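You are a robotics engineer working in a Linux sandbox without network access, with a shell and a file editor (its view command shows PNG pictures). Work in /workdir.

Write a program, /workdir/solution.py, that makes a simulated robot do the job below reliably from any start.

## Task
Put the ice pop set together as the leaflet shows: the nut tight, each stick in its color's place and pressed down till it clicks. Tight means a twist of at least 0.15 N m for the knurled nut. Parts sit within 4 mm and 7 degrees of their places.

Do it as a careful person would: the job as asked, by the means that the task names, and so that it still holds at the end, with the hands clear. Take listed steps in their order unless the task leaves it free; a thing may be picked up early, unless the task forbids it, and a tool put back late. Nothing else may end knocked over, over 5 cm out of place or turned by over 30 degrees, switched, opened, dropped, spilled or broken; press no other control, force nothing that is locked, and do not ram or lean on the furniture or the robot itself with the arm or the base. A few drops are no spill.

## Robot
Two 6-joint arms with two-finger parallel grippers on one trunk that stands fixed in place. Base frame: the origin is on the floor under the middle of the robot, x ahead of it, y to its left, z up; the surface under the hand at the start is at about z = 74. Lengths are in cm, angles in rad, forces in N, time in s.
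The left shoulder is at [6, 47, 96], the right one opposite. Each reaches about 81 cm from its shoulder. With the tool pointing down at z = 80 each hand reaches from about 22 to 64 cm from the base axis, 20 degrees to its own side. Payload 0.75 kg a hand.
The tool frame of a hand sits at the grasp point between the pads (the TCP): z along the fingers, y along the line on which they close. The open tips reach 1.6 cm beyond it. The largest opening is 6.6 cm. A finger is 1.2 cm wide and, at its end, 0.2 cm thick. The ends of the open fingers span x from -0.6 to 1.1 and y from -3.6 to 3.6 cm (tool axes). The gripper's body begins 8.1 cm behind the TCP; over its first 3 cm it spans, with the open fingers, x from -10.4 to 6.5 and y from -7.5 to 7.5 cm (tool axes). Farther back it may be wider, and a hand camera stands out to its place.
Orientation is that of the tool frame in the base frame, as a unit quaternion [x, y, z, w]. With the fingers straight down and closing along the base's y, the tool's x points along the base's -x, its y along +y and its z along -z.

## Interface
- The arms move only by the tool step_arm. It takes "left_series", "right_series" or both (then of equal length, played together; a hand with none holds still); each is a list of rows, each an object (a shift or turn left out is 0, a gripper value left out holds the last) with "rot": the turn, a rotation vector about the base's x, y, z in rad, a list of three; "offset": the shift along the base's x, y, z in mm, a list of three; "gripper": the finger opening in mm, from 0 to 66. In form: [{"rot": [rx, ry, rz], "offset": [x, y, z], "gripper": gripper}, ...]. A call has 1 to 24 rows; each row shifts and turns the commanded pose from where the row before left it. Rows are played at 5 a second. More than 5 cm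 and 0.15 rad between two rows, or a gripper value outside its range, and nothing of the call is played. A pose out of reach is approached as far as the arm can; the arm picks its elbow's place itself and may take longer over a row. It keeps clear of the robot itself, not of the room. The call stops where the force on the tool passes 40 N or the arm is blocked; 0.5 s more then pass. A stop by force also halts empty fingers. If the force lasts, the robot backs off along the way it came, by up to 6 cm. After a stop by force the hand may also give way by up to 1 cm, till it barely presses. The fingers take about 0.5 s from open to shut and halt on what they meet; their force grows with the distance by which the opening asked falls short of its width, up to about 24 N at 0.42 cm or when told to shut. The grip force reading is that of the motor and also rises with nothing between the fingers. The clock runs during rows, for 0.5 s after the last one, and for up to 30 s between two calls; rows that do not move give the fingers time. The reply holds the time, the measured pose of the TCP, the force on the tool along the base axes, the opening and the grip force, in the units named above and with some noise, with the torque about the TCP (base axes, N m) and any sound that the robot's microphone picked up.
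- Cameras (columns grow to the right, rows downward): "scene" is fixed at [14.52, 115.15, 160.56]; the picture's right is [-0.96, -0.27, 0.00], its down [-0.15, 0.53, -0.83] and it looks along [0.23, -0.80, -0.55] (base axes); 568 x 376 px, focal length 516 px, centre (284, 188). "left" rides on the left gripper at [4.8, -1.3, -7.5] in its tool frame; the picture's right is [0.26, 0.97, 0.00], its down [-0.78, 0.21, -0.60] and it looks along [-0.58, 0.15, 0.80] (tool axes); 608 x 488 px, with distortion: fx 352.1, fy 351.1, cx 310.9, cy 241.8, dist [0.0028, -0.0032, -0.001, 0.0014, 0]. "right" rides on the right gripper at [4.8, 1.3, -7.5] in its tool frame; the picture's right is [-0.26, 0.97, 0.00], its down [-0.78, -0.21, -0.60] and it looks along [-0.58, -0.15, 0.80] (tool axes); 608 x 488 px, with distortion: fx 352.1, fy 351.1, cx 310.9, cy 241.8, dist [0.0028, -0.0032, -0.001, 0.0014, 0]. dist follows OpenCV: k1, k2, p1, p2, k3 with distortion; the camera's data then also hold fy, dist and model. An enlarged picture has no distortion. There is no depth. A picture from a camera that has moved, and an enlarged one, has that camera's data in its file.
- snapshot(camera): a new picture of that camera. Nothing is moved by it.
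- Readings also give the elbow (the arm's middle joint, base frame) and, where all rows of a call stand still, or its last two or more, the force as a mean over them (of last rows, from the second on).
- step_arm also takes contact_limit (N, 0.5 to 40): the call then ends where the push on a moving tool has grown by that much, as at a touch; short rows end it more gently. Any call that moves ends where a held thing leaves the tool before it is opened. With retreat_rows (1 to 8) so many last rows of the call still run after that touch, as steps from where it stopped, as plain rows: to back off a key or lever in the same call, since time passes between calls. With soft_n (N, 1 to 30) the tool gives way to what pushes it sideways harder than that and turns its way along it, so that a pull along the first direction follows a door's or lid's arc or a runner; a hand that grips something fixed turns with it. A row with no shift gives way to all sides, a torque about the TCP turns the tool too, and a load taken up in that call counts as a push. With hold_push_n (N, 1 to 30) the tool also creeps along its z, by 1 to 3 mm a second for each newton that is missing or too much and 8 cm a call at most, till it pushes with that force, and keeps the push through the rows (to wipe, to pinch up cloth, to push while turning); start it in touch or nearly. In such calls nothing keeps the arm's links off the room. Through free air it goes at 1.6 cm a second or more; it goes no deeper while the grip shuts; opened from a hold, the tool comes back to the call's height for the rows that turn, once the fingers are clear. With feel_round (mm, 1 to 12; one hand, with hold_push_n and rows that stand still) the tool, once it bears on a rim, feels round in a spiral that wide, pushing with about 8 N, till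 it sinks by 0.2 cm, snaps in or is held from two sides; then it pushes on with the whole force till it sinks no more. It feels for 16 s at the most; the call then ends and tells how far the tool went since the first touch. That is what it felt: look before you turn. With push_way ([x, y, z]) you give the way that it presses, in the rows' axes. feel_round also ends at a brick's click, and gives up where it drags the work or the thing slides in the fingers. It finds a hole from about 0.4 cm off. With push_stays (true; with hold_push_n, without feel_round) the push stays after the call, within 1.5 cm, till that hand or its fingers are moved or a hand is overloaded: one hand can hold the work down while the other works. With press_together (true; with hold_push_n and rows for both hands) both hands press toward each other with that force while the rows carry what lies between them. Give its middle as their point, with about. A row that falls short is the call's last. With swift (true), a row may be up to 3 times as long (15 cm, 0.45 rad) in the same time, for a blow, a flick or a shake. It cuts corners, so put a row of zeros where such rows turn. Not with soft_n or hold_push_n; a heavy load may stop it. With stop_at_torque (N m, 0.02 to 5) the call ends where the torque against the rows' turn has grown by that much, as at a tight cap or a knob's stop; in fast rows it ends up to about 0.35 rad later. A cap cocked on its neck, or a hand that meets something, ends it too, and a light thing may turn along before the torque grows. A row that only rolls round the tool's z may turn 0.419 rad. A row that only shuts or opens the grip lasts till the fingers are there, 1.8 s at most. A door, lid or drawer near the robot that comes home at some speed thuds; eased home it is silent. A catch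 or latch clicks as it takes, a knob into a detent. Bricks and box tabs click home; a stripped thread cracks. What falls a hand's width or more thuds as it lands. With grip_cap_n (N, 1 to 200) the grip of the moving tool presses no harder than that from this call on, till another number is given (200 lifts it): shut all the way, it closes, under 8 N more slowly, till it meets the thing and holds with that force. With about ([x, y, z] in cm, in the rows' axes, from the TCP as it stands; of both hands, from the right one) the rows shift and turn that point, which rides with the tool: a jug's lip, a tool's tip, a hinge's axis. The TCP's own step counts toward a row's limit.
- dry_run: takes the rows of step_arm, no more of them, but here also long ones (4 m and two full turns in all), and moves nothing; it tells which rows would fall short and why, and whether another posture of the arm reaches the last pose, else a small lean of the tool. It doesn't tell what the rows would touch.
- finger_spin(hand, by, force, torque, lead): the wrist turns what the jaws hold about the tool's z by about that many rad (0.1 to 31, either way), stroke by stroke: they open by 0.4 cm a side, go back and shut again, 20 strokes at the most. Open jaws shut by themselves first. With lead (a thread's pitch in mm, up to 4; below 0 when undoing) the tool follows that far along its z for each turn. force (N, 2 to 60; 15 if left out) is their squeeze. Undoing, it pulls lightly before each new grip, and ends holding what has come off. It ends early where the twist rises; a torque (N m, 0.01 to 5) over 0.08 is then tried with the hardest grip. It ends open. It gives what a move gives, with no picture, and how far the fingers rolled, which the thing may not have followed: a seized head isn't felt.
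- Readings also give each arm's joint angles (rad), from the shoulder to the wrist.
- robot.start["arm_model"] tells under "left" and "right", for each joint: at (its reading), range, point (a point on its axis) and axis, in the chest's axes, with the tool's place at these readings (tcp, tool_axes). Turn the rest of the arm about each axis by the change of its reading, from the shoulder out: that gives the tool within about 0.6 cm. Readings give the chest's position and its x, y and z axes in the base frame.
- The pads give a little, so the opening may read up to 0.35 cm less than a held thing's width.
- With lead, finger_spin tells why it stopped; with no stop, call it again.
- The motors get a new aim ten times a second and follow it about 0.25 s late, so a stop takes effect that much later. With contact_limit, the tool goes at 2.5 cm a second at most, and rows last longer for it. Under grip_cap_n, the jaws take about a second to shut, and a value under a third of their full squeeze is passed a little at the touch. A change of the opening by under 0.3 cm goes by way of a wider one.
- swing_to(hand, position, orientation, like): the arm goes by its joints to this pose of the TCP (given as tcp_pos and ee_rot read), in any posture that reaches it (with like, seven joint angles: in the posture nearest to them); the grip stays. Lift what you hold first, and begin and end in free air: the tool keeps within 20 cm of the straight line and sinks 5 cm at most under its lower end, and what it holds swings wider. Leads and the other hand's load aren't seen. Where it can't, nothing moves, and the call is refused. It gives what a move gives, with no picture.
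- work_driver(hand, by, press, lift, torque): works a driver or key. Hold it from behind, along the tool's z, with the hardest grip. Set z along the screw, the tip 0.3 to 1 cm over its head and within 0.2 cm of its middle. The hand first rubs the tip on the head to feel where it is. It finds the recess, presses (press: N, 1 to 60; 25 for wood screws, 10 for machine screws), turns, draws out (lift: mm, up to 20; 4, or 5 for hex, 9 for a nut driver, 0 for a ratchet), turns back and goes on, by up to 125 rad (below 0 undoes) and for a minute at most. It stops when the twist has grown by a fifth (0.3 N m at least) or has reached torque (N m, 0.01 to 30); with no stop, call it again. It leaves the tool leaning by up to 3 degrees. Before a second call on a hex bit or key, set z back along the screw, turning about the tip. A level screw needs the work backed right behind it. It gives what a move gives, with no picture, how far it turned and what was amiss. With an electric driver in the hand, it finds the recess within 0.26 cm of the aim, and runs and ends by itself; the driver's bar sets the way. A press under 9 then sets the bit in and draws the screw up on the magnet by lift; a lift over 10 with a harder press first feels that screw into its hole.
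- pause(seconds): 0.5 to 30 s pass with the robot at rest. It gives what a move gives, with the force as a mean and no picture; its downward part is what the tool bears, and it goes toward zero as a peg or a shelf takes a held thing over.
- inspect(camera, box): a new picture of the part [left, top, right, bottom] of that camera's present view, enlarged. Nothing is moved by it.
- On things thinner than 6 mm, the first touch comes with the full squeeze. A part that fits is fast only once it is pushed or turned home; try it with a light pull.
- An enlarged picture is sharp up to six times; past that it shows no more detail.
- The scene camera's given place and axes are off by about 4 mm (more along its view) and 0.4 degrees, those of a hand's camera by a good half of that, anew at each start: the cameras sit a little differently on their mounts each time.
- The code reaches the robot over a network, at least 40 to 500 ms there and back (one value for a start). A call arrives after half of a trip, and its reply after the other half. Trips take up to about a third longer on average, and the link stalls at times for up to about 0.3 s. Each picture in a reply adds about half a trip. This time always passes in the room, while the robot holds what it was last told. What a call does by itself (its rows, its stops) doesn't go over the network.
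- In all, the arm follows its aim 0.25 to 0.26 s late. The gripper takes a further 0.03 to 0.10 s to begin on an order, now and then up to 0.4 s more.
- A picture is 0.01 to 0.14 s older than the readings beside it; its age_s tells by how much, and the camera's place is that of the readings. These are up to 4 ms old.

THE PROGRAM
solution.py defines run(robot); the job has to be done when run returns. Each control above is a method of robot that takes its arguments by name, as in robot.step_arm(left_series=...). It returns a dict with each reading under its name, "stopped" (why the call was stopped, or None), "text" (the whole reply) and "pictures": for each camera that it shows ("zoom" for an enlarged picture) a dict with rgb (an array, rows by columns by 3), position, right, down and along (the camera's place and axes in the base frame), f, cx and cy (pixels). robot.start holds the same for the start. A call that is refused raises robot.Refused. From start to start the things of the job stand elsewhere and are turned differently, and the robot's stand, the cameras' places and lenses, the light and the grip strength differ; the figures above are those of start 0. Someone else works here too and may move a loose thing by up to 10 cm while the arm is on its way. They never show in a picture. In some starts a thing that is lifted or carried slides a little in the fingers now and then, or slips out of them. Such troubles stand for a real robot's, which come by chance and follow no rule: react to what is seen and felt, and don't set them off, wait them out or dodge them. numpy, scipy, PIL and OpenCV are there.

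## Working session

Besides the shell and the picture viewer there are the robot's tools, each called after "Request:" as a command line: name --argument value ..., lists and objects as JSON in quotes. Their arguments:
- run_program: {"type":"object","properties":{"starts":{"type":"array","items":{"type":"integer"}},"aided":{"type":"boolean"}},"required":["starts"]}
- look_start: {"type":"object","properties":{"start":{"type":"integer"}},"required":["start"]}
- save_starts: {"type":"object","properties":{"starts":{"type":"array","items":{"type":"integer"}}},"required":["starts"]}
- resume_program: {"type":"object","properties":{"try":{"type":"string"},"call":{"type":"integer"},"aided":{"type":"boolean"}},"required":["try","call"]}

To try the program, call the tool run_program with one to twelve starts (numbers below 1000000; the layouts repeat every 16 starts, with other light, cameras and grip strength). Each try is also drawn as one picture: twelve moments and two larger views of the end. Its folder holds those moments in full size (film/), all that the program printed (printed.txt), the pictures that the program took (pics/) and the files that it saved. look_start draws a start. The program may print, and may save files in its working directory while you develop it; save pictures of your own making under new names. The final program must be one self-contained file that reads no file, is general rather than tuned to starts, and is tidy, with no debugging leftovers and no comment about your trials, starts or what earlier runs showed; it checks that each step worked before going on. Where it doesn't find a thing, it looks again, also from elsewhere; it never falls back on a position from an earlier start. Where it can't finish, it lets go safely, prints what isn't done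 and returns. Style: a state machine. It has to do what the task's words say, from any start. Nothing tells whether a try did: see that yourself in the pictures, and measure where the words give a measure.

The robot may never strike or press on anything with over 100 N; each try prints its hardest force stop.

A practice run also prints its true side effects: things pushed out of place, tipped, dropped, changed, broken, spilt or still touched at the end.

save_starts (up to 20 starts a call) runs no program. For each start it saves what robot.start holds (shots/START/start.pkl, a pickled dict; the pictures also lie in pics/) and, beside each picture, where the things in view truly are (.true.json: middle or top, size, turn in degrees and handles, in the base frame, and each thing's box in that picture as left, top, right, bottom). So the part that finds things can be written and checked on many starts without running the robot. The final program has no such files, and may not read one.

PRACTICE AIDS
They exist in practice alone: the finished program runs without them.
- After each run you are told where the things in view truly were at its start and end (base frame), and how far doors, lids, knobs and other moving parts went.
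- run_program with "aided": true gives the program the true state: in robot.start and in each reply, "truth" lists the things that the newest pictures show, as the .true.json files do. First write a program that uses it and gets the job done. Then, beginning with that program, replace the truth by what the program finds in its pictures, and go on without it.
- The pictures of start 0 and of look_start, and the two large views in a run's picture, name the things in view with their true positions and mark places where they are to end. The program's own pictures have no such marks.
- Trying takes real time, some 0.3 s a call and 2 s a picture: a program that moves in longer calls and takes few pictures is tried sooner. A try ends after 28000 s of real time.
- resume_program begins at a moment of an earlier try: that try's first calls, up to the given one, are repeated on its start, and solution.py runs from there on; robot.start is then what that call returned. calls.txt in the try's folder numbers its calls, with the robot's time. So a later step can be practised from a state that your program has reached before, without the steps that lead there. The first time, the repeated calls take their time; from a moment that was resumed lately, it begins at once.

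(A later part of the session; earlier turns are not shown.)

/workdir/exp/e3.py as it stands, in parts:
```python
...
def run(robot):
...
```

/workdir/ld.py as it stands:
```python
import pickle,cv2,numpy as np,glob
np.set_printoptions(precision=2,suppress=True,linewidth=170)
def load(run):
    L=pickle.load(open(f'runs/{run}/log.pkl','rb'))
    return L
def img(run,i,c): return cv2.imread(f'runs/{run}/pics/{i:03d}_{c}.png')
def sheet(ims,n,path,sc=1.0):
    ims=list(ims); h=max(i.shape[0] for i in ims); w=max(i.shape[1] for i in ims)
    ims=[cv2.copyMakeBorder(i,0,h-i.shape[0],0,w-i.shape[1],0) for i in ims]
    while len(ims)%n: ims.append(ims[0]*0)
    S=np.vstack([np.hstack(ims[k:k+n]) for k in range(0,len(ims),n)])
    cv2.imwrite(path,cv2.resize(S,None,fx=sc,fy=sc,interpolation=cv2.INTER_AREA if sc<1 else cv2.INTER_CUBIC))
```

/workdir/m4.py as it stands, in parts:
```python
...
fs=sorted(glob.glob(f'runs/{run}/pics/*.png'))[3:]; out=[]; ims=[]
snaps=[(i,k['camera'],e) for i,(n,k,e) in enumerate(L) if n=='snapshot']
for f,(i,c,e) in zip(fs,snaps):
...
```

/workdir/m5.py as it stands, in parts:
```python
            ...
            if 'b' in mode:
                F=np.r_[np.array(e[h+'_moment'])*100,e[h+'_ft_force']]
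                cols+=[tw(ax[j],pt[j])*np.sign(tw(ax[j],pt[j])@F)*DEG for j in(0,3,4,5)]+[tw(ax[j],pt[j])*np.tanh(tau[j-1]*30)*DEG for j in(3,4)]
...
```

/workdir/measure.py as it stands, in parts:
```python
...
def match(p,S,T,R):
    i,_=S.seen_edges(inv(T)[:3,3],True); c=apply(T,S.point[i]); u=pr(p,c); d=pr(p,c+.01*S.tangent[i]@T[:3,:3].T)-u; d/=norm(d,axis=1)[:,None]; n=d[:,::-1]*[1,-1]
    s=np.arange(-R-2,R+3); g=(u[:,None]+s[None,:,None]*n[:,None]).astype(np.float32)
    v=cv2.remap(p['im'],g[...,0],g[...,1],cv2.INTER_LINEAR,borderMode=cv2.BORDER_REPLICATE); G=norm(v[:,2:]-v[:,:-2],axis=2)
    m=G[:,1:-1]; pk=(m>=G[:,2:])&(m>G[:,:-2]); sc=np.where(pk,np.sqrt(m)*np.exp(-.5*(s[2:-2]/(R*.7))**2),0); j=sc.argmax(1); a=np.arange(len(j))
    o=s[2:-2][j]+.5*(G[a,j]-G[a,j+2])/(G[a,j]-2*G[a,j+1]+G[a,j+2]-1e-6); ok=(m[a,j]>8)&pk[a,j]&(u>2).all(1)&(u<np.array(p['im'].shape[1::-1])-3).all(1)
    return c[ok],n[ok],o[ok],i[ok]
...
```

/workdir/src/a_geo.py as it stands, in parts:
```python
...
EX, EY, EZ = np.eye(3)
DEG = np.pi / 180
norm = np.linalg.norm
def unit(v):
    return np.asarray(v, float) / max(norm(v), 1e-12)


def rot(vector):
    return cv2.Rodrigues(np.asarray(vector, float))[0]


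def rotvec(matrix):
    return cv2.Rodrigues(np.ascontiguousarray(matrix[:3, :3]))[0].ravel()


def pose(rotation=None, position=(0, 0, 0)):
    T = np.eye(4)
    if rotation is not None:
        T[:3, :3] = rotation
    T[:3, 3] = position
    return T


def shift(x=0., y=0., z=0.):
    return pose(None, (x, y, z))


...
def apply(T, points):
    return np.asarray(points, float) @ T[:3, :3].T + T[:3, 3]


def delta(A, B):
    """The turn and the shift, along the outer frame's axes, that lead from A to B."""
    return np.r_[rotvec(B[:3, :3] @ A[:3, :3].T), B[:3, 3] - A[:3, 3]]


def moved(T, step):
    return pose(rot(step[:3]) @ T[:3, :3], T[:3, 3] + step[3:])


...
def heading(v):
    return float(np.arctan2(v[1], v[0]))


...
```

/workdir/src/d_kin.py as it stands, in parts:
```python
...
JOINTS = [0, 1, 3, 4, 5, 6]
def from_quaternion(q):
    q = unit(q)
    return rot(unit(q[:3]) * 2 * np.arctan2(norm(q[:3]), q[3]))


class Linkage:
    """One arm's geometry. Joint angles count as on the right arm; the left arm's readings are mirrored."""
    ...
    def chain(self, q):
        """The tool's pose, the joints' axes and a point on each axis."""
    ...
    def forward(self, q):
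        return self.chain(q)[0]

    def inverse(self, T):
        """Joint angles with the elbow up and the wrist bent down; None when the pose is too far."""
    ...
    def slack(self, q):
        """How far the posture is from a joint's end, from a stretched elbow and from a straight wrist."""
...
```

```bash
cd /workdir; cat > m6.py <<'E'
from ld import *
exec(open('src/a_geo.py').read()+open('src/d_kin.py').read())
for run in('006_start0','006_start14'):
  L=load(run); print([r['text'] for t,q,r in L if 'reach' in r['text']][:1])
  for h in('left','right'):
    K=Linkage(L[0][2],h); Q=lambda r:np.array(r[h+'_joint angles'])[JOINTS]*K.signs
    e=np.array([delta(K.forward(Q(r)),pose(from_quaternion(r[h+'_ee_rot']),r[h+'_tcp_pos'])) for t,q,r in L]); print(run,h,K.upper,K.fore,K.hand,K.crook,'fk',e.mean(0),e.std(0))
    def feats(q):
        T,ax,pt=K.chain(q); arm=lambda j,p:ax[j]@np.cross(p-pt[j],-EZ)
        return [[],[arm(1,pt[2]),arm(1,pt[3])-arm(1,pt[2]),arm(1,T[:3,3])-arm(1,pt[3])],[arm(2,pt[3]),arm(2,T[:3,3])-arm(2,pt[3])],[arm(3,T[:3,3])],[arm(4,T[:3,3])],[]]
    idx=[i for i in range(1,len(L)) if L[i][0]=='big']
    def solve(off,pr=False):
        res=[]
        for j in range(6):
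            A=[];b=[]
            for i in idx:
                d=Q(L[i][2])[j]-Q(L[i-1][2])[j]
                if abs(d)<.02: continue
                qc=K.inverse(moved(K.forward(L[i][1][h]),off)); A.append(feats(qc)[j]+[-np.sign(d)]); b.append((Q(L[i][2])-qc)[j]*1000)
            x=np.linalg.lstsq(np.array(A),np.array(b),rcond=None)[0]; r=b-np.array(A)@x; res+=list(r)
            if pr: print('  j',j,np.round(x,3).tolist(),'rms %.2f'%r.std(),'creep %.2f'%np.mean([(Q(L[i+1][2])-Q(L[i][2]))[j]*np.sign(Q(L[i][2])[j]-Q(L[i-1][2])[j])*1000 for i in idx[:-1]]))
        return res
    s=least_squares(solve,np.zeros(6)); print('  cmd0 offset',s.x[:3]*1000,s.x[3:],'joint',(K.inverse(moved(K.forward(L[0][1][h]),s.x))-L[0][1][h])*1000,feats(L[0][1][h])[1:3]); solve(s.x,True)
    if h=='left':
        S=[(Q(r)-K.inverse(moved(K.forward(q[h]),s.x)))*1000 for t,q,r in L if t=='small']
        if run[-1]=='0': print(np.round(np.array(S).T).astype(int))
E
python3 m6.py | sed 's/np.float64//g' | cut -c1-200
```

```text
[]
006_start0 left 30.583905898364257 30.001968268765303 19.981543984387194 0.19594123223159987 fk [-0.   -0.    0.   -0.01  0.01  0.01] [0.   0.   0.   0.02 0.03 0.03]
  cmd0 offset [-11.98  14.85  -5.09] [-0.28  0.13  0.05] joint [  5.8   -9.88  12.24 -18.94  -2.2   11.07] [[(12.41338814600437), (30.001189827447327), (-0.2479115772333884)], [(30.00118982744732), (-
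  j 0 [3.482] rms 3.85 creep 0.25
  j 1 [0.826, -0.085, 0.423, 15.047] rms 6.08 creep 0.47
  j 2 [-0.107, 0.349, 7.998] rms 7.87 creep 1.00
  j 3 [-0.444, 3.457] rms 13.37 creep 0.28
  j 4 [-0.096, 4.658] rms 10.55 creep 0.58
  j 5 [-0.969] rms 13.73 creep 0.22
[[ -2  -2  -3  -3  -2  -3  -3  -4  -1  -2   1   3   2   4   1   3   4   2   5   2   2   3  -1   2  -1  -4  -5  -3  -4  -4  -3  -4  -2   0]
 [ 13  10   5   2  -1  -4  -7  -8 -10 -12  -7  -3   0   3   6   9  12  15  18  21  22  25  28  24  21  17  14  11   8   5   2  -1  -4  -7]
 [ -3  -5  -6  -5  -5  -3  -4  -7  -6  -6  -3   2   3   4   6   5   6   6   5   5   4   6   2   3   0  -3  -4  -4  -7  -8  -4  -2  -5  -6]
 [ -4  -5  -3  -5  -4  -4  -7  -3  -7  -3  -2   0   0  -2   1  -5  -3  -3  -5  -2  -3   0   4   0  -1  -3  -5  -4  -2  -3  -3  -3  -6  -9]
 [-10 -11 -14 -12 -12 -15 -12 -12 -11 -14  -6  -3  -5  -2  -3   0  -4  -4  -1  -5  -4  -3  -1  -4  -8 -10 -13 -12 -13 -13 -14 -14  -8  -8]
 [ -9 -10 -11 -13  -7  -8  -8  -9  -7  -8  -7  -2  -1  -5  -5  -4  -4  -7  -4  -6  -3  -3  -6  -3  -6  -9 -10  -8 -11 -10 -10 -13 -10  -1]]
006_start0 right 30.588986580140244 29.995994732630557 19.971745041432907 0.1961467970238016 fk [-0.   -0.   -0.   -0.    0.01 -0.01] [0.   0.   0.   0.02 0.03 0.03]
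  cmd0 offset [16.99 -2.45 -0.47] [0.02 0.17 0.63] joint [ -1.74  -6.31 -11.72   8.48   3.12  -1.46] [[(15.123257808629903), (29.97946120086712), (-0.2877298948932818)], [(29.979461200867117), (-0.287
  j 0 [1.679] rms 5.09 creep 0.08
  j 1 [0.68, 0.146, 0.66, 15.592] rms 5.74 creep 0.78
  j 2 [0.192, -0.243, 6.622] rms 7.53 creep 0.97
  j 3 [0.088, 2.841] rms 8.73 creep 0.42
  j 4 [0.947, 2.954] rms 8.50 creep 0.64
  j 5 [2.654] rms 9.33 creep 0.17
[]
006_start14 left 30.58823630090496 29.993494294596623 19.971492182608692 0.1961806111473713 fk [ 0.   -0.    0.   -0.01  0.01 -0.01] [0.   0.   0.   0.02 0.03 0.03]
  cmd0 offset [-11.94  11.66  -4.48] [-0.21  0.04  0.25] joint [  4.16  -8.     3.77 -16.47   2.03   9.76] [[(15.362460413611343), (29.917493458532114), (-0.2278167887072371)], [(29.917493458532118), 
  j 0 [3.19] rms 4.16 creep 0.17
  j 1 [0.835, -0.021, 0.29, 18.829] rms 7.32 creep 0.50
  j 2 [-0.029, 0.276, 8.628] rms 8.45 creep 0.89
  j 3 [-0.235, 3.411] rms 11.76 creep 0.11
  j 4 [0.24, 3.239] rms 11.31 creep 0.42
  j 5 [-0.869] rms 12.47 creep 0.11
006_start14 right 30.58887379424094 29.996401450840732 19.97166743163925 0.195976436695318 fk [ 0.   -0.   -0.   -0.01  0.01  0.  ] [0.   0.   0.   0.02 0.03 0.03]
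  cmd0 offset [16.37  3.69 -0.26] [-0.23  0.16  0.47] joint [ 0.53 -8.47 -3.26 13.03  1.14  0.78] [[(14.097526027411375), (29.99562315396132), (-0.28772877678078146)], [(29.99562315396132), (-0.287728
  j 0 [2.377] rms 5.06 creep 0.08
  j 1 [0.819, 0.132, 0.567, 16.65] rms 7.04 creep 0.58
  j 2 [-0.066, -0.167, 5.976] rms 10.92 creep 1.06
  j 3 [-0.065, 2.29] rms 9.50 creep 0.03
  j 4 [0.834, 3.653] rms 11.08 creep 0.56
  j 5 [2.551] rms 9.26 creep 0.11
```

```bash
cd /workdir; cat > m7.py <<'E'
from ld import *
exec(open('src/a_geo.py').read()+open('src/d_kin.py').read())
np.set_printoptions(linewidth=220)
for run in('006_start0','006_start14'):
  L=load(run)
  for h in('left',):
    K=Linkage(L[0][2],h); Q=lambda r:np.array(r[h+'_joint angles'])[JOINTS]*K.signs
    e=np.array([delta(K.forward(q[h]),K.forward(Q(r))) for t,q,r in L if t=='hold'])
    print(np.round(e*[1000,1000,1000,10,10,10]).astype(int).T)
    S=np.array([Q(r)*1000 for t,q,r in L if t=='small']); print(np.diff(np.round(S).astype(int),axis=0).T)
E
python3 m7.py
```

```text
[[-25 -18 -14  -8  -3 -22  -5 -18 -16   8 -12  -8 -13 -16 -14  -3   5 -13 -31 -20  -6  -8 -19 -21  -6 -10  -3  -3 -17 -27 -11   5 -21  -8 -18 -20]
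 [ 11  13  13  19  -8  15  39  45  16  11  20   4  23  19  22   3  17   4  36  14  24  33   7   9  -3   0  29  -5  10  -1  -3  39   9  -7  15  15]
 [ -4   3   2   7   3   4   5  -1  -2  -7   1   9  -2  -2   4 -11  -3  11   1   1   2   8  20   1  -5  13   9 -14  -1  -1   4  -7  -4   1  -5   1]
 [ -2   0   0  -4  -2  -3  -1  -3   1  -3  -3  -2  -1  -1  -3  -3   2  -1  -1  -1  -1  -2   0  -1   0  -1   0  -2   2   0  -2   1  -2  -1  -2   4]
 [ -2   1   1   0  -1   1   3   0   1   0   2   1   2   0   3  -2   2   1  -1   0   2   1   2   0   0   2   1   1   0   0   0   2  -1   2  -2   0]
 [  5  -1   2   4   4   0 -13 -14  -2  -3  -3   4   0   2   2  -1 -11   3  -7  -2  -4  -5   6   0   2   1  -2   2   2   7   4  -2   4   3  -2  -6]]
[[ 3  2  3  4  2  3  2  5  2  0  0 -4 -1 -6 -1 -2 -5  0 -6 -3 -2 -7  0  0  0  2  5  2  3  4  2  5  5]
 [ 0 -2  0  0  0  0  2  2  1  2  0  0  0  0  0  0  0  0  0 -2  0  0 -7  0 -1  0  0  0  0  0  0  0  0]
 [ 1  2  4  3  5  2  0  4  3  0  2 -2 -2 -1 -4 -2 -3 -4 -3 -4 -1 -7 -2  0  0  2  3  0  2  7  5  0  2]
 [ 2  5  2  4  3  0  7  0  7 -2 -2 -3 -5  0 -9 -2 -3 -5  0 -4  0  0 -7  2  2  1  4  5  2  3  4  0  0]
 [ 2  0  5  3  0  6  3  4  0  5  0 -5  0 -4  0 -7 -3  0 -7 -2 -2 -1 -6 -1  1  0  4  2  3  2  3  9  3]
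 [ 2  2  1  9  2  3  2  5  2 -2  2 -2 -7 -3 -2 -3 -6  0 -5  0 -3 -6  0  0  0  2  5  0  4  3  0  6 12]]
[[-23 -14 -17 -14   0 -26  -4 -15 -13   7 -14  -9  -9 -13 -15  -8   5  -9 -31 -19  -5  -7 -22 -14  -8  -6  -1  -4 -15 -26  -9   3 -24  -8 -15 -19]
 [  9  19  15  10  -9   9  43  51  27  13  22  -3  29  23  23   3  23   7  40  17  24  38  -4  14   1  -8  31  -8  20  -2  -9  43  10  -7   9  15]
 [  0   2   4   6   5   4   0  -5  -9  -6   3  16  -7  -8   5 -10  -6  12   5   2  -1   8  17   4  -5  16   5 -12   3   2   9  -5  -1  -2   2   5]
 [ -2   2   1  -3  -3  -3   0  -3   1  -2  -3  -1  -1  -1  -2  -3   2  -1   0   0   0  -2   1  -2  -1  -1   0  -1   2   1  -2   1  -1   0  -1   4]
 [ -2   0   1   0  -2   0   2  -1  -1   0   1   1   0  -1   3  -3   1   1  -2  -1  -1   0   1  -1  -2   1   0   0   0   0  -2  -1  -1   1  -2   0]
 [  7  -2   2   6   6   2 -14 -14  -3  -3  -2   5   0   1   5  -2 -13   4  -7   0  -5  -6   8  -1   2   4  -2   4   2   8   5  -2   4   3  -1  -7]]
[[  2   5   2   3   2   5   5   0   2   0   0  -3  -4  -3  -4  -3  -2  -5  -4  -5  -4   0  -3   0   5   0   4   5   0   5   2   2   5]
 [  0   0   0   0   0   0   0   0   2   1   0   0   0   0   0   0   0   0   0  -1   0   0   0  -2   0   0   0   0  -2   0   0   0   0]
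 [  2   5   0   2   0   7   0   0   2   0   0   0   0  -2   0   0  -2  -7  -1  -9  -2  -2  -5   0   0   0   5   4   2   7   3   2   7]
 [  3   0   9   3   4   0   0   5   7   0  -7   0  -4   0  -6  -2  -2  -2  -7   0  -7  -5   0   2   0   5   0   0   9   3   0   4   3]
 [  4   0   3   5   0   4   7   5   2   7  -9  -2  -3  -4  -7  -5   0  -2  -7   2  -5  -2  -5   2   3   5   2   0   2   5   0   3   2]
 [  2   4   5   2   0   5   5   5   2  -2   2  -3  -9  -5   0   0  -2 -14   0  -4  -3   0  -2   2   5   0   2   5   0   2   2   8   2]]
```

```bash
cd /workdir; sed -i 's/^for run in/moved=lambda T,s:pose(T[:3,:3]@rot(s[:3]),T[:3,3]+s[3:])\nfor run in/; s/,feats(L\[0\]\[1\]\[h\])\[1:3\]//; s/if run\[-1\]==.0.: print/if 0: print/' m6.py; python3 m6.py | cut -c1-170 | grep -v '^\[\]'
```

```text
006_start0 left 30.583905898364257 30.001968268765303 19.981543984387194 0.19594123223159987 fk [-0.   -0.    0.   -0.01  0.01  0.01] [0.   0.   0.   0.02 0.03 0.03]
  cmd0 offset [ 16.41 -11.93  -1.29] [0.04 0.07 0.72] joint [  2.43 -15.46  -2.18  -1.07  -2.62   1.12]
  j 0 [3.106] rms 1.43 creep 0.25
  j 1 [0.616, 0.337, 0.137, 15.148] rms 3.75 creep 0.47
  j 2 [0.23, -0.006, 6.869] rms 4.67 creep 1.00
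  j 3 [0.352, 2.191] rms 2.35 creep 0.28
  j 4 [0.195, 4.274] rms 3.21 creep 0.58
  j 5 [2.801] rms 2.98 creep 0.22
006_start0 right 30.588986580140244 29.995994732630557 19.971745041432907 0.1961467970238016 fk [-0.   -0.   -0.   -0.    0.01 -0.01] [0.   0.   0.   0.02 0.03 0.03]
  cmd0 offset [-17.67 -15.64   0.66] [0.18 0.11 0.86] joint [ -0.93 -10.72 -12.79  -1.48  -0.04  -0.26]
  j 0 [1.957] rms 2.76 creep 0.08
  j 1 [0.711, 0.279, 0.356, 16.562] rms 2.82 creep 0.78
  j 2 [0.272, -0.21, 6.511] rms 2.89 creep 0.97
  j 3 [0.378, 3.001] rms 2.18 creep 0.42
  j 4 [0.394, 3.241] rms 3.10 creep 0.64
  j 5 [3.271] rms 3.44 creep 0.17
006_start14 left 30.58823630090496 29.993494294596623 19.971492182608692 0.1961806111473713 fk [ 0.   -0.    0.   -0.01  0.01 -0.01] [0.   0.   0.   0.02 0.03 0.03]
  cmd0 offset [ 15.97 -10.94  -0.93] [ 0.05 -0.02  0.79] joint [  1.12 -14.09  -5.29  -1.15   0.05   0.25]
  j 0 [2.814] rms 2.60 creep 0.17
  j 1 [0.683, 0.327, 0.056, 18.984] rms 4.39 creep 0.50
  j 2 [0.233, -0.033, 7.426] rms 4.68 creep 0.89
  j 3 [0.412, 2.142] rms 2.47 creep 0.11
  j 4 [0.449, 3.038] rms 3.13 creep 0.42
  j 5 [2.748] rms 4.11 creep 0.11
006_start14 right 30.58887379424094 29.996401450840732 19.97166743163925 0.195976436695318 fk [ 0.   -0.   -0.   -0.01  0.01  0.  ] [0.   0.   0.   0.02 0.03 0.03]
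  cmd0 offset [-19.32 -13.9   -0.89] [0.   0.15 0.83] joint [  1.67 -12.89  -8.83   1.07  -2.05   0.8 ]
  j 0 [2.705] rms 3.16 creep 0.08
  j 1 [0.755, 0.359, 0.178, 17.595] rms 4.27 creep 0.58
  j 2 [0.114, -0.142, 6.232] rms 5.65 creep 1.06
  j 3 [0.321, 2.514] rms 2.51 creep 0.03
  j 4 [0.342, 3.685] rms 3.94 creep 0.56
  j 5 [3.677] rms 3.64 creep 0.11
```

```bash
cd /workdir
cat > src/e_arm.py <<'E'
# ---------------------------------------------------------------- moving the arms

FRICTION_BAND = np.array([2.5, 16., 6.5, 2.5, 3.5, 3.]) / 1000
WIDEST = 6.6


class Trouble(Exception):
    """A step did not work; the state machine decides what to do about it."""


class Arm:
    """Moves one arm in true poses: it allows for the joints' offsets, their sag and their friction."""

    def __init__(self, rig, side):
        self.rig, self.side = rig, side
        self.link = Linkage(rig.reply, side)
        self.errors = np.zeros(12)  # six joint offsets, then the turn and shift of the camera on its mount
        self.held, self.in_hand = None, None
        self.way = np.zeros(6)
        self.bias = np.zeros(6)
        self.band = FRICTION_BAND.copy()
        self.aim = self.link.forward(self.motors - self.sag(self.motors))
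        self.aim_known = False

    def read(self, name):
        return self.rig.reply[f'{self.side}_{name}']

    @property
    def motors(self):
        return np.array(self.read('joint angles'))[JOINTS] * self.link.signs

    @property
    def q(self):
        return self.motors + self.errors[:6]

    @property
    def tool(self):
        return self.link.forward(self.q)

    @property
    def opening(self):
        return self.read('gripper_width')

    def sag(self, q):
        T, axes, points = self.link.chain(q)

        def lever(joint, start, end):
            return axes[joint] @ np.cross(end - start, -EZ)

        upper, fore = lever(1, points[1], points[2]), lever(1, points[2], points[3])
        hand = [lever(j, points[3], T[:3, 3]) for j in range(6)]
        return np.array([0, .7 * upper + .33 * fore + .15 * hand[1], .22 * fore,
                         .36 * hand[3], .36 * hand[4], 0]) / 1000

    def solve(self, T):
        q = self.link.inverse(T)
        if self.link.slack(q) < -.075:
            raise Trouble(f'the {self.side} arm cannot reach that pose')
        return q

    def reaches(self, *poses):
        return all(self.link.slack(self.link.inverse(T)) > 0 for T in poses)

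    def path(self, start, goal, pace):
        """Postures from one to another, eased at both ends, with the TCP on a straight line where it can be."""
        A, B = self.link.forward(start), self.link.forward(goal)

        def at(t):
            q = start + (goal - start) * t
            straight = self.link.inverse(pose(self.link.forward(q)[:3, :3], A[:3, 3] * (1 - t) + B[:3, 3] * t))
            return q, straight

        probes = [at(t) for t in np.linspace(0, 1, 9)]
        line = all(self.link.slack(s) > -.079 and np.abs(s - q).max() < .7 for q, s in probes)
        steps = np.array([delta(self.link.forward(a[int(line)]), self.link.forward(b[int(line)]))
                          for a, b in zip(probes, probes[1:])])
        size = 8 * max(norm(steps[:, 3:], axis=1).max() / pace, norm(steps[:, :3], axis=1).max() / .135)
        speeds = np.ones(int(size) + 1) if size < 1.5 else np.r_[.4, np.ones(int(size) + 1), .4]
        return [at(t)[int(line)] for t in np.cumsum(speeds) / speeds.sum()]

    def rows(self, postures):
        """The rows that lead through these true postures."""
        rows, before = [], self.q
        for q in postures:
            self.way = np.where(np.abs(q - before) > .0012, np.sign(q - before), self.way)
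            before = np.where(np.abs(q - before) > .0012, q, before)
            rows += self.rows_to(q - self.errors[:6] - self.sag(q) + self.way * self.band + self.bias)
        return rows

    def rows_to(self, command):
        aim = self.link.forward(command)
        step = delta(self.aim, aim)
        self.aim = aim
        count = int(max(norm(step[:3]) / .149, norm(step[3:]) / 4.95)) + 1
        return [{'rot': (step[:3] / count).tolist(), 'offset': (step[3:] * 10 / count).tolist()}
                for _ in range(count)]

    def find_aim(self):
        """Gives the arm an absolute aim again after a call that has left it unknown; in free air only."""
        aim = self.link.forward(self.motors - self.sag(self.motors))
        v = rotvec(aim)
        self.rig.call('swing_to', hand=self.side, position=aim[:3, 3].tolist(),
                      orientation=np.r_[unit(v) * np.sin(norm(v) / 2), np.cos(norm(v) / 2)].tolist(),
                      like=list(self.read('joint angles')))
        self.aim, self.aim_known, self.way, self.bias = aim, True, np.zeros(6), np.zeros(6)

    def route(self, poses, pace):
        postures = [self.q]
        for T in poses:
            postures += self.path(postures[-1], self.solve(T), pace)
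        return postures[1:]

    def move(self, *poses, pace=4., opening=None, **options):
        start, postures = self.q, self.route(poses, pace)
        rows = self.rows(postures) + [{}]
        if opening is not None:
            rows[0]['gripper'] = opening * 10
        self.rig.play({self: rows}, **options)

    def settle(self, goal, point=(0, 0, 0), tolerance=.08, tries=4):
        """Trims the pose in free air till a point of the tool is in place; the stiff shoulder rests if it can."""
        target = apply(goal, point)
        for attempt in range(tries + 1):
            T, axes, pivots = self.link.chain(self.q)
            spot = apply(T, point)
            error = np.r_[delta(T, goal)[:3], target - spot]
            if attempt == tries or (norm(error[3:] * [1, 1, .6]) < tolerance and norm(error[:3]) < 1.5 * DEG):
                return error
            jacobian = np.c_[axes, np.cross(axes, spot - pivots)].T
            weight = np.array([3., 3, 3, 1, 1, 1])
            step = np.linalg.lstsq(jacobian * weight[:, None] * [1, 0, 1, 1, 1, 1], error * weight, rcond=None)[0]
            if norm((jacobian @ step - error)[:3]) > 1. * DEG:
                step = np.linalg.lstsq(jacobian, error, rcond=None)[0]
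            way = np.where(np.abs(step) > .001, np.sign(step), self.way)
            command = self.link.inverse(self.aim) + step + .8 * (way - self.way) * self.band
            self.bias = command - (self.motors + step - self.sag(self.q) + way * self.band)
            self.way = way
            self.rig.play({self: self.rows_to(command) + [{}]})

    def grip(self, opening, **options):
        self.rig.play({self: [{'gripper': opening * 10}]}, **options)
        return self.opening


class Rig:
    """The robot with both arms, and its newest readings."""

    def __init__(self, robot):
        self.robot, self.reply = robot, dict(robot.start)
        self.left, self.right = Arm(self, 'left'), Arm(self, 'right')
        self.arms = (self.left, self.right)

    def call(self, name, **arguments):
        reply = getattr(self.robot, name)(**arguments)
        self.reply.update(reply)
        return reply

    def play(self, rows, **options):
        count = max(map(len, rows.values()))
        for first in range(0, count, 24):
            series = {f'{arm.side}_series': (r + [{}] * (count - len(r)))[first:first + 24] for arm, r in rows.items()}
            reply = self.call('step_arm', **series, **options)
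            if reply['stopped']:
                raise Trouble(reply['stopped'])


E
cat > exp/rec.py <<'E'
import pickle, time, re, zlib
class Rec:
    """practice-only recorder"""
    def __init__(s,robot):
        s._r=robot; s.start=robot.start; s.Refused=robot.Refused; s.log=[('start',{},s.pack(robot.start))]; s.f=open('trace.txt','w'); s.t0=time.time()
    def pack(s,r):
        r=dict(r); r['pictures']={c:{**p,'rgb':cv2.imencode('.png',p['rgb'])[1]} for c,p in r.get('pictures',{}).items()}; return r
    def note(s,*a):
        with np.printoptions(precision=2,suppress=True,linewidth=200): print(f'[{len(s.log)-1}]',*[('%.2f'%x if isinstance(x,float) else x) for x in a],file=s.f,flush=True)
    def __getattr__(s,n):
        def f(**k):
            try: r=getattr(s._r,n)(**k)
            except s.Refused as e: s.note(n,'REFUSED',e); raise
            s.log.append((n,k,s.pack(r)))
            ex=[l for l in r['text'].split('\n') if not re.match(r'clock|(left|right)_(tcp|ee|ft|mom|grip|fing|joint|elb|mean)|chest|taken|(left|right) joints allow|[\d.]+ times',l)]
            if ex: s.note(n,'>>',' | '.join(ex))
            return r
        return f
    def save(s): s.note('real',time.time()-s.t0,'cpu',time.process_time()); pickle.dump(s.log,open('log.pkl','wb'))
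E
cat > exp/e4.py <<'E'
DOWN=np.diag([-1.,1,-1])
def dn(p,az=0,tilt=0): return pose(rot(EZ*az)@rot(-EY*tilt)@DOWN,p)
def run(robot):
    R=Rec(robot); g=Rig(R); L=g.left; rng=np.random.default_rng(0)
    def rep(t,T): d=delta(T,L.tool); R.note(t,d[:3]/DEG,d[3:],L.read('ft_force'),L.opening,g.reply['clock'])
    try:
        T=L.tool; L.find_aim(); rep('swing',T); g.right.find_aim()
        g.right.move(dn([35,-45,100]))
        for i in range(6):
            T=dn([rng.uniform(38,52),rng.uniform(55,70),90],rng.uniform(-1,1)); L.move(shift(z=4)@T,T); rep('move',T); L.settle(T); rep(' settled',T)
            T=shift(z=-4)@T; L.move(T,pace=1); rep(' down',T)
        c=np.array([57.6,.5,79.]); az=heading(c-L.link.shoulder); T=dn(c,az,.7)
        L.move(dn([45,20,98],az,.5),T@shift(z=-8),opening=5); L.settle(T@shift(z=-8)); g.call('snapshot',camera='left')
        L.move(T,pace=1.5); rep('at',T); g.call('snapshot',camera='left'); g.call('pause',seconds=1); R.note(L.read('mean force'))
        L.grip(0); rep('grip',T); U=shift(-1,1,12)@T; L.move(U,pace=1.5); rep('up',U); g.call('snapshot',camera='left'); R.note(g.call('snapshot',camera='scene')['truth'][0])
        V=dn([47,70,91],az+.7,.7); L.move(V,pace=3); rep('over',V); L.settle(V); rep('over',V); R.note(g.call('snapshot',camera='left')['truth'][0]); g.call('pause',seconds=1); R.note(L.read('mean force'))
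        V=shift(z=-12)@V; L.move(V,pace=1); rep('down',V); L.grip(5); L.move(shift(z=8)@V@shift(z=-4)); g.call('snapshot',camera='left')
    finally: R.save()
E
cat src/a_geo.py src/d_kin.py src/e_arm.py exp/rec.py exp/e4.py > solution.py
```

```text
(no output)
```

Request:
run_program --starts '[14]' --aided true

```text
start 14: the program crashed; ended at 74 s after 39 calls; force stops 0; side effects: pop base is still touched; picture: runs/007_start14/film.png
truly, at the start (base frame, cm): ice pop stand middle [57.6, 0.5, 78.3], turned -90.0 degrees; slotted frame middle [61.4, 29.0, 77.2], turned -90.0 degrees; ice pop mold middle [37.9, 36.6, 78.4], turned -1.0 degrees; ice pop mold middle [42.7, 46.0, 78.4], turned 145.0 degrees; ice pop mold middle [36.8, 25.9, 78.4], turned 87.0 degrees; ice pop mold middle [58.4, 49.6, 78.4], turned -87.0 degrees; ice pop mold middle [40.7, 11.8, 78.4], turned 61.0 degrees; ice pop mold middle [73.5, 27.2, 78.4], turned -120.0 degrees; knurled nut middle [74.3, -26.5, 74.8], turned 157.0 degrees; blue pop stick middle [39.7, -20.2, 76.8], turned 81.0 degrees; purple pop stick middle [66.3, -13.3, 76.8], turned -95.0 degrees; pink pop stick middle [48.5, 1.2, 75.6], turned 121.0 degrees; pink pop stick middle [50.0, -31.3, 76.3], turned 5.0 degrees; purple pop stick middle [43.3, -28.6, 75.8], turned -101.0 degrees; blue pop stick middle [42.0, -6.2, 76.8], turned 88.0 degrees; mold drying board middle [54.6, 29.0, 75.5], turned -90.0 degrees
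truly, at the end (base frame, cm): ice pop stand middle [56.2, 1.7, 78.5], turned -89.0 degrees; slotted frame middle [61.4, 29.0, 77.2], turned -90.0 degrees; ice pop mold middle [37.9, 36.6, 78.4], turned -1.0 degrees; ice pop mold middle [42.7, 46.0, 78.4], turned 145.0 degrees; ice pop mold middle [36.8, 25.9, 78.4], turned 87.0 degrees; ice pop mold middle [58.4, 49.6, 78.4], turned -87.0 degrees; ice pop mold middle [40.7, 11.8, 78.4], turned 61.0 degrees; ice pop mold middle [73.5, 27.2, 78.4], turned -120.0 degrees; knurled nut middle [74.3, -26.5, 74.8], turned 157.0 degrees; blue pop stick middle [39.7, -20.2, 76.8], turned 81.0 degrees; purple pop stick middle [66.3, -13.3, 76.8], turned -95.0 degrees; pink pop stick middle [47.8, 1.6, 75.6], turned 120.0 degrees; pink pop stick middle [50.0, -31.3, 76.3], turned 5.0 degrees; purple pop stick middle [43.3, -28.6, 75.8], turned -101.0 degrees; mold drying board middle [54.6, 29.0, 75.5], turned -90.0 degrees; ice pop leaflet middle [85.7, 0.4, 87.3], turned -93.0 degrees
Traceback (most recent call last):
  File "solution.py", line 340, in run
    L.grip(0); rep('grip',T); U=shift(-1,1,12)@T; L.move(U,pace=1.5); rep('up',U); g.call('snapshot',camera='left'); R.note(g.call('snapshot',camera='scene')['truth'][0])
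                                                  ~~~~~~^^^^^^^^^^^^
  File "solution.py", line 258, in move
    self.rig.play({self: rows}, **options)
    ~~~~~~~~~~~~~^^^^^^^^^^^^^^^^^^^^^^^^^
  File "solution.py", line 304, in play
    raise Trouble(reply['stopped'])
<run_path>.Trouble: stopped in row 8 (left hand): the arm was blocked; the commanded pose is now the measured one
```

```bash
cd /workdir; cat runs/007_start14/trace.txt
```

```text
[1] swing [ 0.07 -0.09 -0.01] [0.03 0.02 0.  ] [-0.5, 0.9, -0.7] 6.61 0.90
[4] move [ 0.07 -0.25  0.29] [-0.15 -0.16  0.26] [0.4, 0.3, 1.7] 6.61 9.40
[6]  settled [-0.02  0.44 -0.27] [ 0.04  0.02 -0.08] [-4.1, -1.0, 0.1] 6.61 11.70
[7]  down [ 0.1  -0.   -0.17] [ 0.35  0.11 -0.11] [2.1, 0.4, 1.8] 6.61 13.90
[8] move [-0.05 -0.21  0.11] [0.07 0.15 0.03] [0.1, 0.9, 2.0] 6.61 18.20
[12]  settled [-0.46  0.55  0.25] [-0.11 -0.03 -0.12] [0.2, 0.0, -1.6] 6.61 23.00
[13]  down [ 0.19  0.14 -0.25] [-0.01  0.17  0.17] [1.6, 0.5, 2.0] 6.61 25.20
[14] move [ 0.3  -0.28 -0.08] [ 0.09 -0.14  0.22] [1.2, 0.5, 2.5] 6.61 28.10
[16]  settled [ 0.45 -0.59 -0.08] [ 0.07 -0.   -0.04] [0.6, 0.8, 1.6] 6.61 30.40
[17]  down [ 0.34 -0.38 -0.1 ] [ 0.07  0.09 -0.07] [0.8, -0.1, 1.8] 6.61 32.60
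[18] move [ 0.23 -0.25  0.17] [0.06 0.   0.27] [0.9, 1.1, 1.1] 6.61 36.10
[22]  settled [ 0.07  0.12 -0.06] [ 0.   -0.13 -0.1 ] [-4.6, -2.1, -0.1] 6.61 40.80
[23]  down [0.09 0.06 0.04] [ 0.03 -0.12  0.11] [1.4, 0.0, 1.6] 6.61 42.90
[24] move [-0.16 -0.01 -0.01] [ 0.12 -0.23 -0.15] [0.2, 0.8, 1.5] 6.61 46.90
[26]  settled [0.27 0.6  0.  ] [-0.05 -0.02 -0.01] [-4.6, -0.4, -0.9] 6.61 49.20
[27]  down [0.08 0.1  0.04] [ 0.   -0.02  0.29] [0.0, 0.0, 2.3] 6.61 51.40
[28] move [ 0.21 -0.05  0.16] [ 0.04 -0.09  0.18] [0.9, -0.3, 2.1] 6.61 54.20
[29]  settled [0.18 0.   0.27] [-0.    0.03 -0.07] [1.5, -0.6, 0.9] 6.61 55.40
[30]  down [ 0.2  -0.05  0.14] [-0.07 -0.01 -0.06] [1.7, 0.7, 1.8] 6.61 57.60
[35] at [ 0.13 -0.01 -0.18] [ 0.17  0.02 -0.11] [-5.0, 4.0, 2.2] 4.99 68.50
[37] [-4.77, 4.29, 0.95]
[38] grip [ 0.25 -0.11  0.12] [ 0.27  0.08 -0.12] [-5.3, 5.1, 1.8] 1.53 71.90
[39] step_arm >> stops so far: 1 | stopped in row 8 (left hand): the arm was blocked; the commanded pose is now the measured one
[39] real 44.17 cpu 0.81
```

```bash
cd /workdir; cat >> ld.py <<'E'
def pic(r,c=None):
    p=r['pictures']; p=dict(p[c] if c else next(iter(p.values()))); p['rgb']=cv2.imdecode(p['rgb'],1); return p
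def bgr(r,c=None): return pic(r,c)['rgb'][:,:,::-1].copy()
E
python3 - <<'E'
from ld import *
L=load('007_start14'); print(L[39][2]['text'][:330]); print(L[38][2]['text'][:300]); print(np.array([r.get('offset',[0]*3) for r in L[39][1]['left_series']]).T)
f=cv2.imread('runs/007_start14/film.png')[600:]
sheet([bgr(L[34][2]),f[:,:640],f[:,640:]],3,'v/a.png')
E
```

```text
clock: 74.2
left_tcp_pos: [56.53, 1.89, 79.04]
left_ee_rot: [0.343, 0.89, -0.103, 0.283]
left_ft_force: [2.4, -1.1, -2.9]
left_moment: [0.05, 0.08, 0.02]
left_gripper_width: 1.54
left_finger_force: 32.5
left_joint angles: [0.731, 1.009, 0.0, 0.956, -0.016, 0.565, 0.005]
left_elbow: [27.58, 27.85, 107.0]
right_tcp_pos: [34.98, -4
clock: 71.9
left_tcp_pos: [57.85, 0.62, 78.86]
left_ee_rot: [0.336, 0.878, -0.12, 0.32]
left_ft_force: [-5.3, 5.1, 1.8]
left_mean force: [-5.53, 5.02, 1.39]
left_moment: [-0.21, -0.02, -0.11]
left_gripper_width: 1.53
left_finger_force: 33.5
left_joint angles: [0.731, 1.054, 0.0, 0.909, -0.007, 0.48,
[[ 3.26 -1.64 -1.64 -1.63 -1.63 -1.63 -1.63 -1.62 -1.62  0.29 -2.97  0.  ]
 [ 0.28  1.27  1.28  1.28  1.28  1.28  1.28  1.28  1.28 -0.43 -2.01  0.  ]
 [20.89 12.2  12.2  12.2  12.2  12.2  12.2  12.21 12.21 17.81  4.89  0.  ]]
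```

View /workdir/v/a.png

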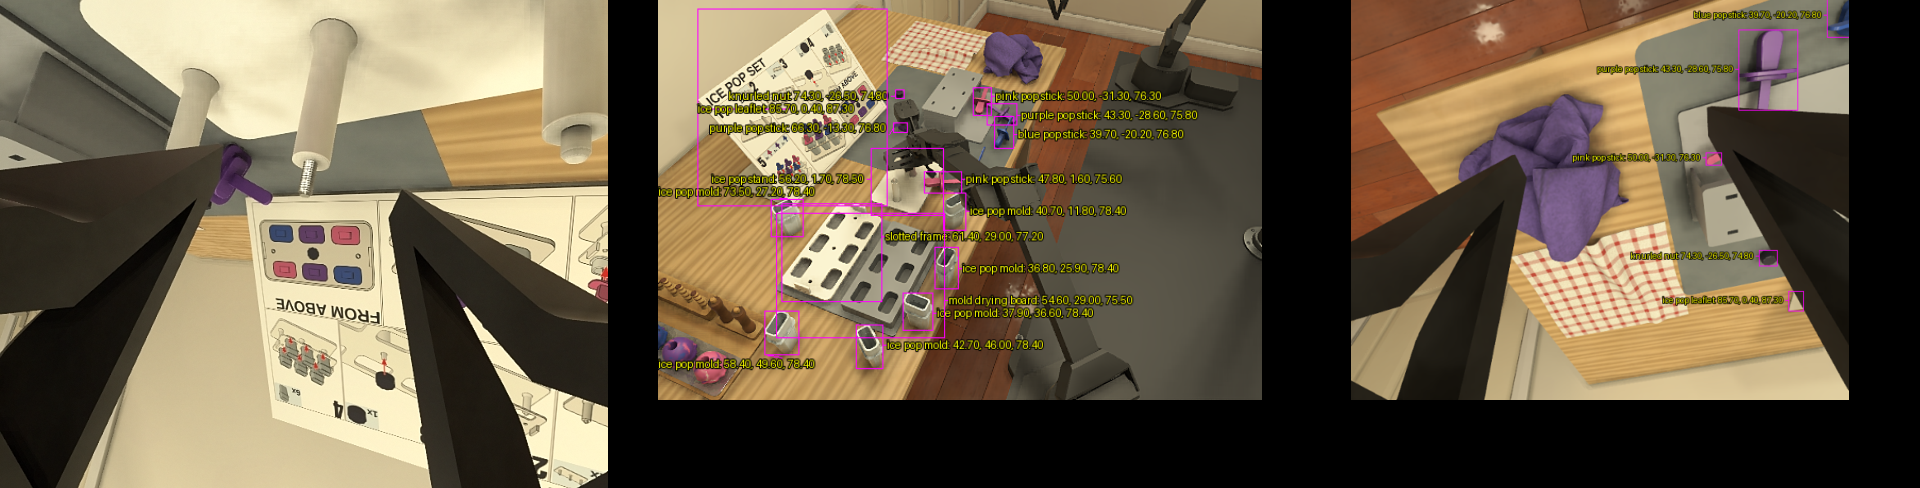

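```bash
cd /workdir; cat > exp/e5.py <<'E'
def run(robot):
    R=Rec(robot); g=Rig(R); L=g.left
    def rep(t,T): d=delta(T,L.tool); s=[x for x in g.reply['truth'] if x['name']=='ice pop stand']; R.note(t,d[:3]/DEG,d[3:],L.read('ft_force'),L.read('moment'),(L.link.inverse(L.aim)-L.motors)*1000,[(x['centre'],x['yaw'],x['tilt']) for x in s])
    try:
        L.find_aim(); T=L.tool
        for back in(0,8,14):
            U=shift(-.74*back,.67*back,0)@T
            for h in(0,1,2,3,4):
                V=shift(z=h)@U
                try: L.move(V,pace=1)
                except Trouble: L.aim=L.link.forward(L.motors)
                g.call('snapshot',camera='scene'); rep(f'{back} {h}',V)
            L.move(U,pace=1)
        L.move(moved(U,np.r_[0,0,.6,0,-3,0]),pace=1)
        L.grip(5); L.move(shift(z=10)@L.tool); g.call('snapshot',camera='scene'); rep('end',U)
    finally: R.save()
E
cat src/a_geo.py src/d_kin.py src/e_arm.py exp/rec.py exp/e5.py > solution.py
```

```text
(no output)
```

Request:
resume_program --try "007_start14" --call 38 --aided true

```text
start 14: the program crashed; ended at 102 s after 28 calls; force stops 0; side effects: pop base is still touched; picture: runs/008_start14/film.png
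truly, at the start (base frame, cm): ice pop stand middle [57.6, 0.5, 78.3], turned -90.0 degrees; slotted frame middle [61.4, 29.0, 77.2], turned -90.0 degrees; ice pop mold middle [37.9, 36.6, 78.4], turned -1.0 degrees; ice pop mold middle [42.7, 46.0, 78.4], turned 145.0 degrees; ice pop mold middle [36.8, 25.9, 78.4], turned 87.0 degrees; ice pop mold middle [58.4, 49.6, 78.4], turned -87.0 degrees; ice pop mold middle [40.7, 11.8, 78.4], turned 61.0 degrees; ice pop mold middle [73.5, 27.2, 78.4], turned -120.0 degrees; knurled nut middle [74.3, -26.5, 74.8], turned 157.0 degrees; blue pop stick middle [39.7, -20.2, 76.8], turned 81.0 degrees; purple pop stick middle [66.3, -13.3, 76.8], turned -95.0 degrees; pink pop stick middle [48.5, 1.2, 75.6], turned 121.0 degrees; pink pop stick middle [50.0, -31.3, 76.3], turned 5.0 degrees; purple pop stick middle [43.3, -28.6, 75.8], turned -101.0 degrees; blue pop stick middle [42.0, -6.2, 76.8], turned 88.0 degrees; mold drying board middle [54.6, 29.0, 75.5], turned -90.0 degrees
truly, at the end (base frame, cm): ice pop stand middle [51.4, 6.0, 78.4], turned -89.0 degrees; slotted frame middle [61.2, 29.8, 77.2], turned -90.0 degrees; ice pop mold middle [37.9, 36.6, 78.4], turned -1.0 degrees; ice pop mold middle [42.7, 46.0, 78.4], turned 145.0 degrees; ice pop mold middle [36.8, 25.9, 78.4], turned 87.0 degrees; ice pop mold middle [58.4, 49.6, 78.4], turned -87.0 degrees; ice pop mold middle [40.7, 11.9, 78.4], turned 60.0 degrees; ice pop mold middle [73.5, 27.2, 78.4], turned -120.0 degrees; knurled nut middle [74.3, -26.5, 74.8], turned 157.0 degrees; blue pop stick middle [39.7, -20.2, 76.8], turned 81.0 degrees; purple pop stick middle [66.3, -13.3, 76.8], turned -95.0 degrees; pink pop stick middle [40.7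, 5.8, 75.8], turned 136.0 degrees; pink pop stick middle [50.0, -31.3, 76.3], turned 5.0 degrees; purple pop stick middle [43.3, -28.6, 75.8], turned -101.0 degrees; blue pop stick middle [42.0, -6.2, 76.8], turned 88.0 degrees; mold drying board middle [54.5, 29.8, 75.5], turned -90.0 degrees
Traceback (most recent call last):
  File "solution.py", line 338, in run
    L.move(U,pace=1)
    ~~~~~~^^^^^^^^^^
  File "solution.py", line 254, in move
    start, postures = self.q, self.route(poses, pace)
                              ~~~~~~~~~~^^^^^^^^^^^^^
  File "solution.py", line 250, in route
    postures += self.path(postures[-1], self.solve(T), pace)
                                        ~~~~~~~~~~^^^
  File "solution.py", line 198, in solve
    raise Trouble(f'the {self.side} arm cannot reach that pose')
<run_path>.Trouble: the left arm cannot reach that pose
```

```bash
cd /workdir; cat runs/008*/trace.txt
```

```text
[3] 0 0 [ 0.09  0.07 -0.06] [-0.03  0.01 -0.03] [-2.1, 1.3, -1.5] [-0.11, -0.16, 0.0] [  0.   -31.39  -6.1    1.03  -6.62  -2.  ] [([57.5, 0.4, 78.3], -90.0, 0)]
[5] 0 1 [0.72 0.74 0.06] [-0.16  0.18 -1.03] [3.2, -3.4, -4.2] [-0.14, -0.18, -0.01] [  0.   -64.03   5.57  -2.27  -7.63  -0.65] [([57.4, 0.6, 78.4], -90.0, 0)]
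[7] 0 2 [1.11 1.31 0.04] [-0.33  0.29 -1.95] [6.4, -5.1, -6.0] [-0.06, -0.13, -0.02] [  0.   -76.85   4.06  -2.07  -5.28   3.69] [([57.2, 0.7, 78.4], -90.0, 0)]
[9] 0 3 [ 2.    2.05 -0.01] [-0.58  0.56 -3.05] [9.0, -8.3, -7.8] [-0.11, 0.0, 0.0] [  0.   -88.84  -2.1   -5.37  -7.09   4.03] [([56.9, 0.9, 78.4], -90.0, 0)]
[11] 0 4 [ 2.21  2.33 -0.05] [-0.64  0.59 -3.67] [3.1, -3.6, -6.9] [-0.07, -0.08, 0.03] [  0.   -98.   -15.93  -3.65  -3.07   2.36] [([56.9, 1.0, 78.8], -90.0, 0)]
[14] 8 0 [-0.16 -0.4  -0.1 ] [ 0.01 -0.17  0.01] [7.4, -6.4, -1.2] [-0.01, 0.1, -0.1] [  2.79 -45.63   2.44 -13.05   0.03  11.44] [([51.6, 5.6, 78.3], -89.0, 0)]
[16] 8 1 [ 0.34  0.23 -0.23] [-0.36  0.11 -1.01] [4.3, -5.8, -5.6] [-0.11, -0.13, -0.06] [  5.29 -56.73 -10.13  -7.01  16.75   5.44] [([51.3, 5.9, 78.4], -90.0, 0)]
[18] 8 2 [ 1.03  1.15 -0.15] [-0.37  0.3  -1.4 ] [1.5, -2.0, -5.2] [0.0, 0.01, -0.01] [  2.29 -63.28 -14.84   5.32  -4.93  -6.85] [([51.3, 6.1, 79.1], -90.0, 0)]
[20] 8 3 [0.96 1.37 0.05] [-0.34  0.26 -1.3 ] [1.4, -1.2, -5.2] [0.06, 0.06, -0.02] [  2.29 -62.27 -11.69  11.89 -11.04  -9.37] [([51.3, 6.1, 80.1], -89.0, 0)]
[22] 8 4 [ 0.84  1.18 -0.13] [-0.23  0.26 -1.28] [0.1, -0.7, -6.0] [-0.04, -0.05, 0.0] [  0.29 -62.68 -11.69  20.64  -6.59 -22.08] [([51.4, 6.0, 81.1], -90.0, 0)]
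[24] 14 0 [0.23 0.49 0.04] [ 4.28 -3.78  0.08] [-3.3, 2.3, 1.9] [0.19, 0.0, 0.08] [ 0.  0. -0. -0.  0.  0.] [([51.4, 6.0, 78.4], -89.0, 1)]
[25] 14 1 [0.23 0.49 0.04] [ 4.28 -3.78 -0.92] [-3.3, 2.3, 1.9] [0.19, 0.0, 0.08] [ 0.  0. -0. -0.  0.  0.] [([51.4, 6.0, 78.4], -89.0, 1)]
[26] 14 2 [0.23 0.49 0.04] [ 4.28 -3.78 -1.92] [-3.3, 2.3, 1.9] [0.19, 0.0, 0.08] [ 0.  0. -0. -0.  0.  0.] [([51.4, 6.0, 78.4], -89.0, 1)]
[27] 14 3 [0.23 0.49 0.04] [ 4.28 -3.78 -2.92] [-3.3, 2.3, 1.9] [0.19, 0.0, 0.08] [ 0.  0. -0. -0.  0.  0.] [([51.4, 6.0, 78.4], -89.0, 1)]
[28] 14 4 [0.23 0.49 0.04] [ 4.28 -3.78 -3.92] [-3.3, 2.3, 1.9] [0.19, 0.0, 0.08] [ 0.  0. -0. -0.  0.  0.] [([51.4, 6.0, 78.4], -89.0, 1)]
[28] real 33.98 cpu 0.99
```

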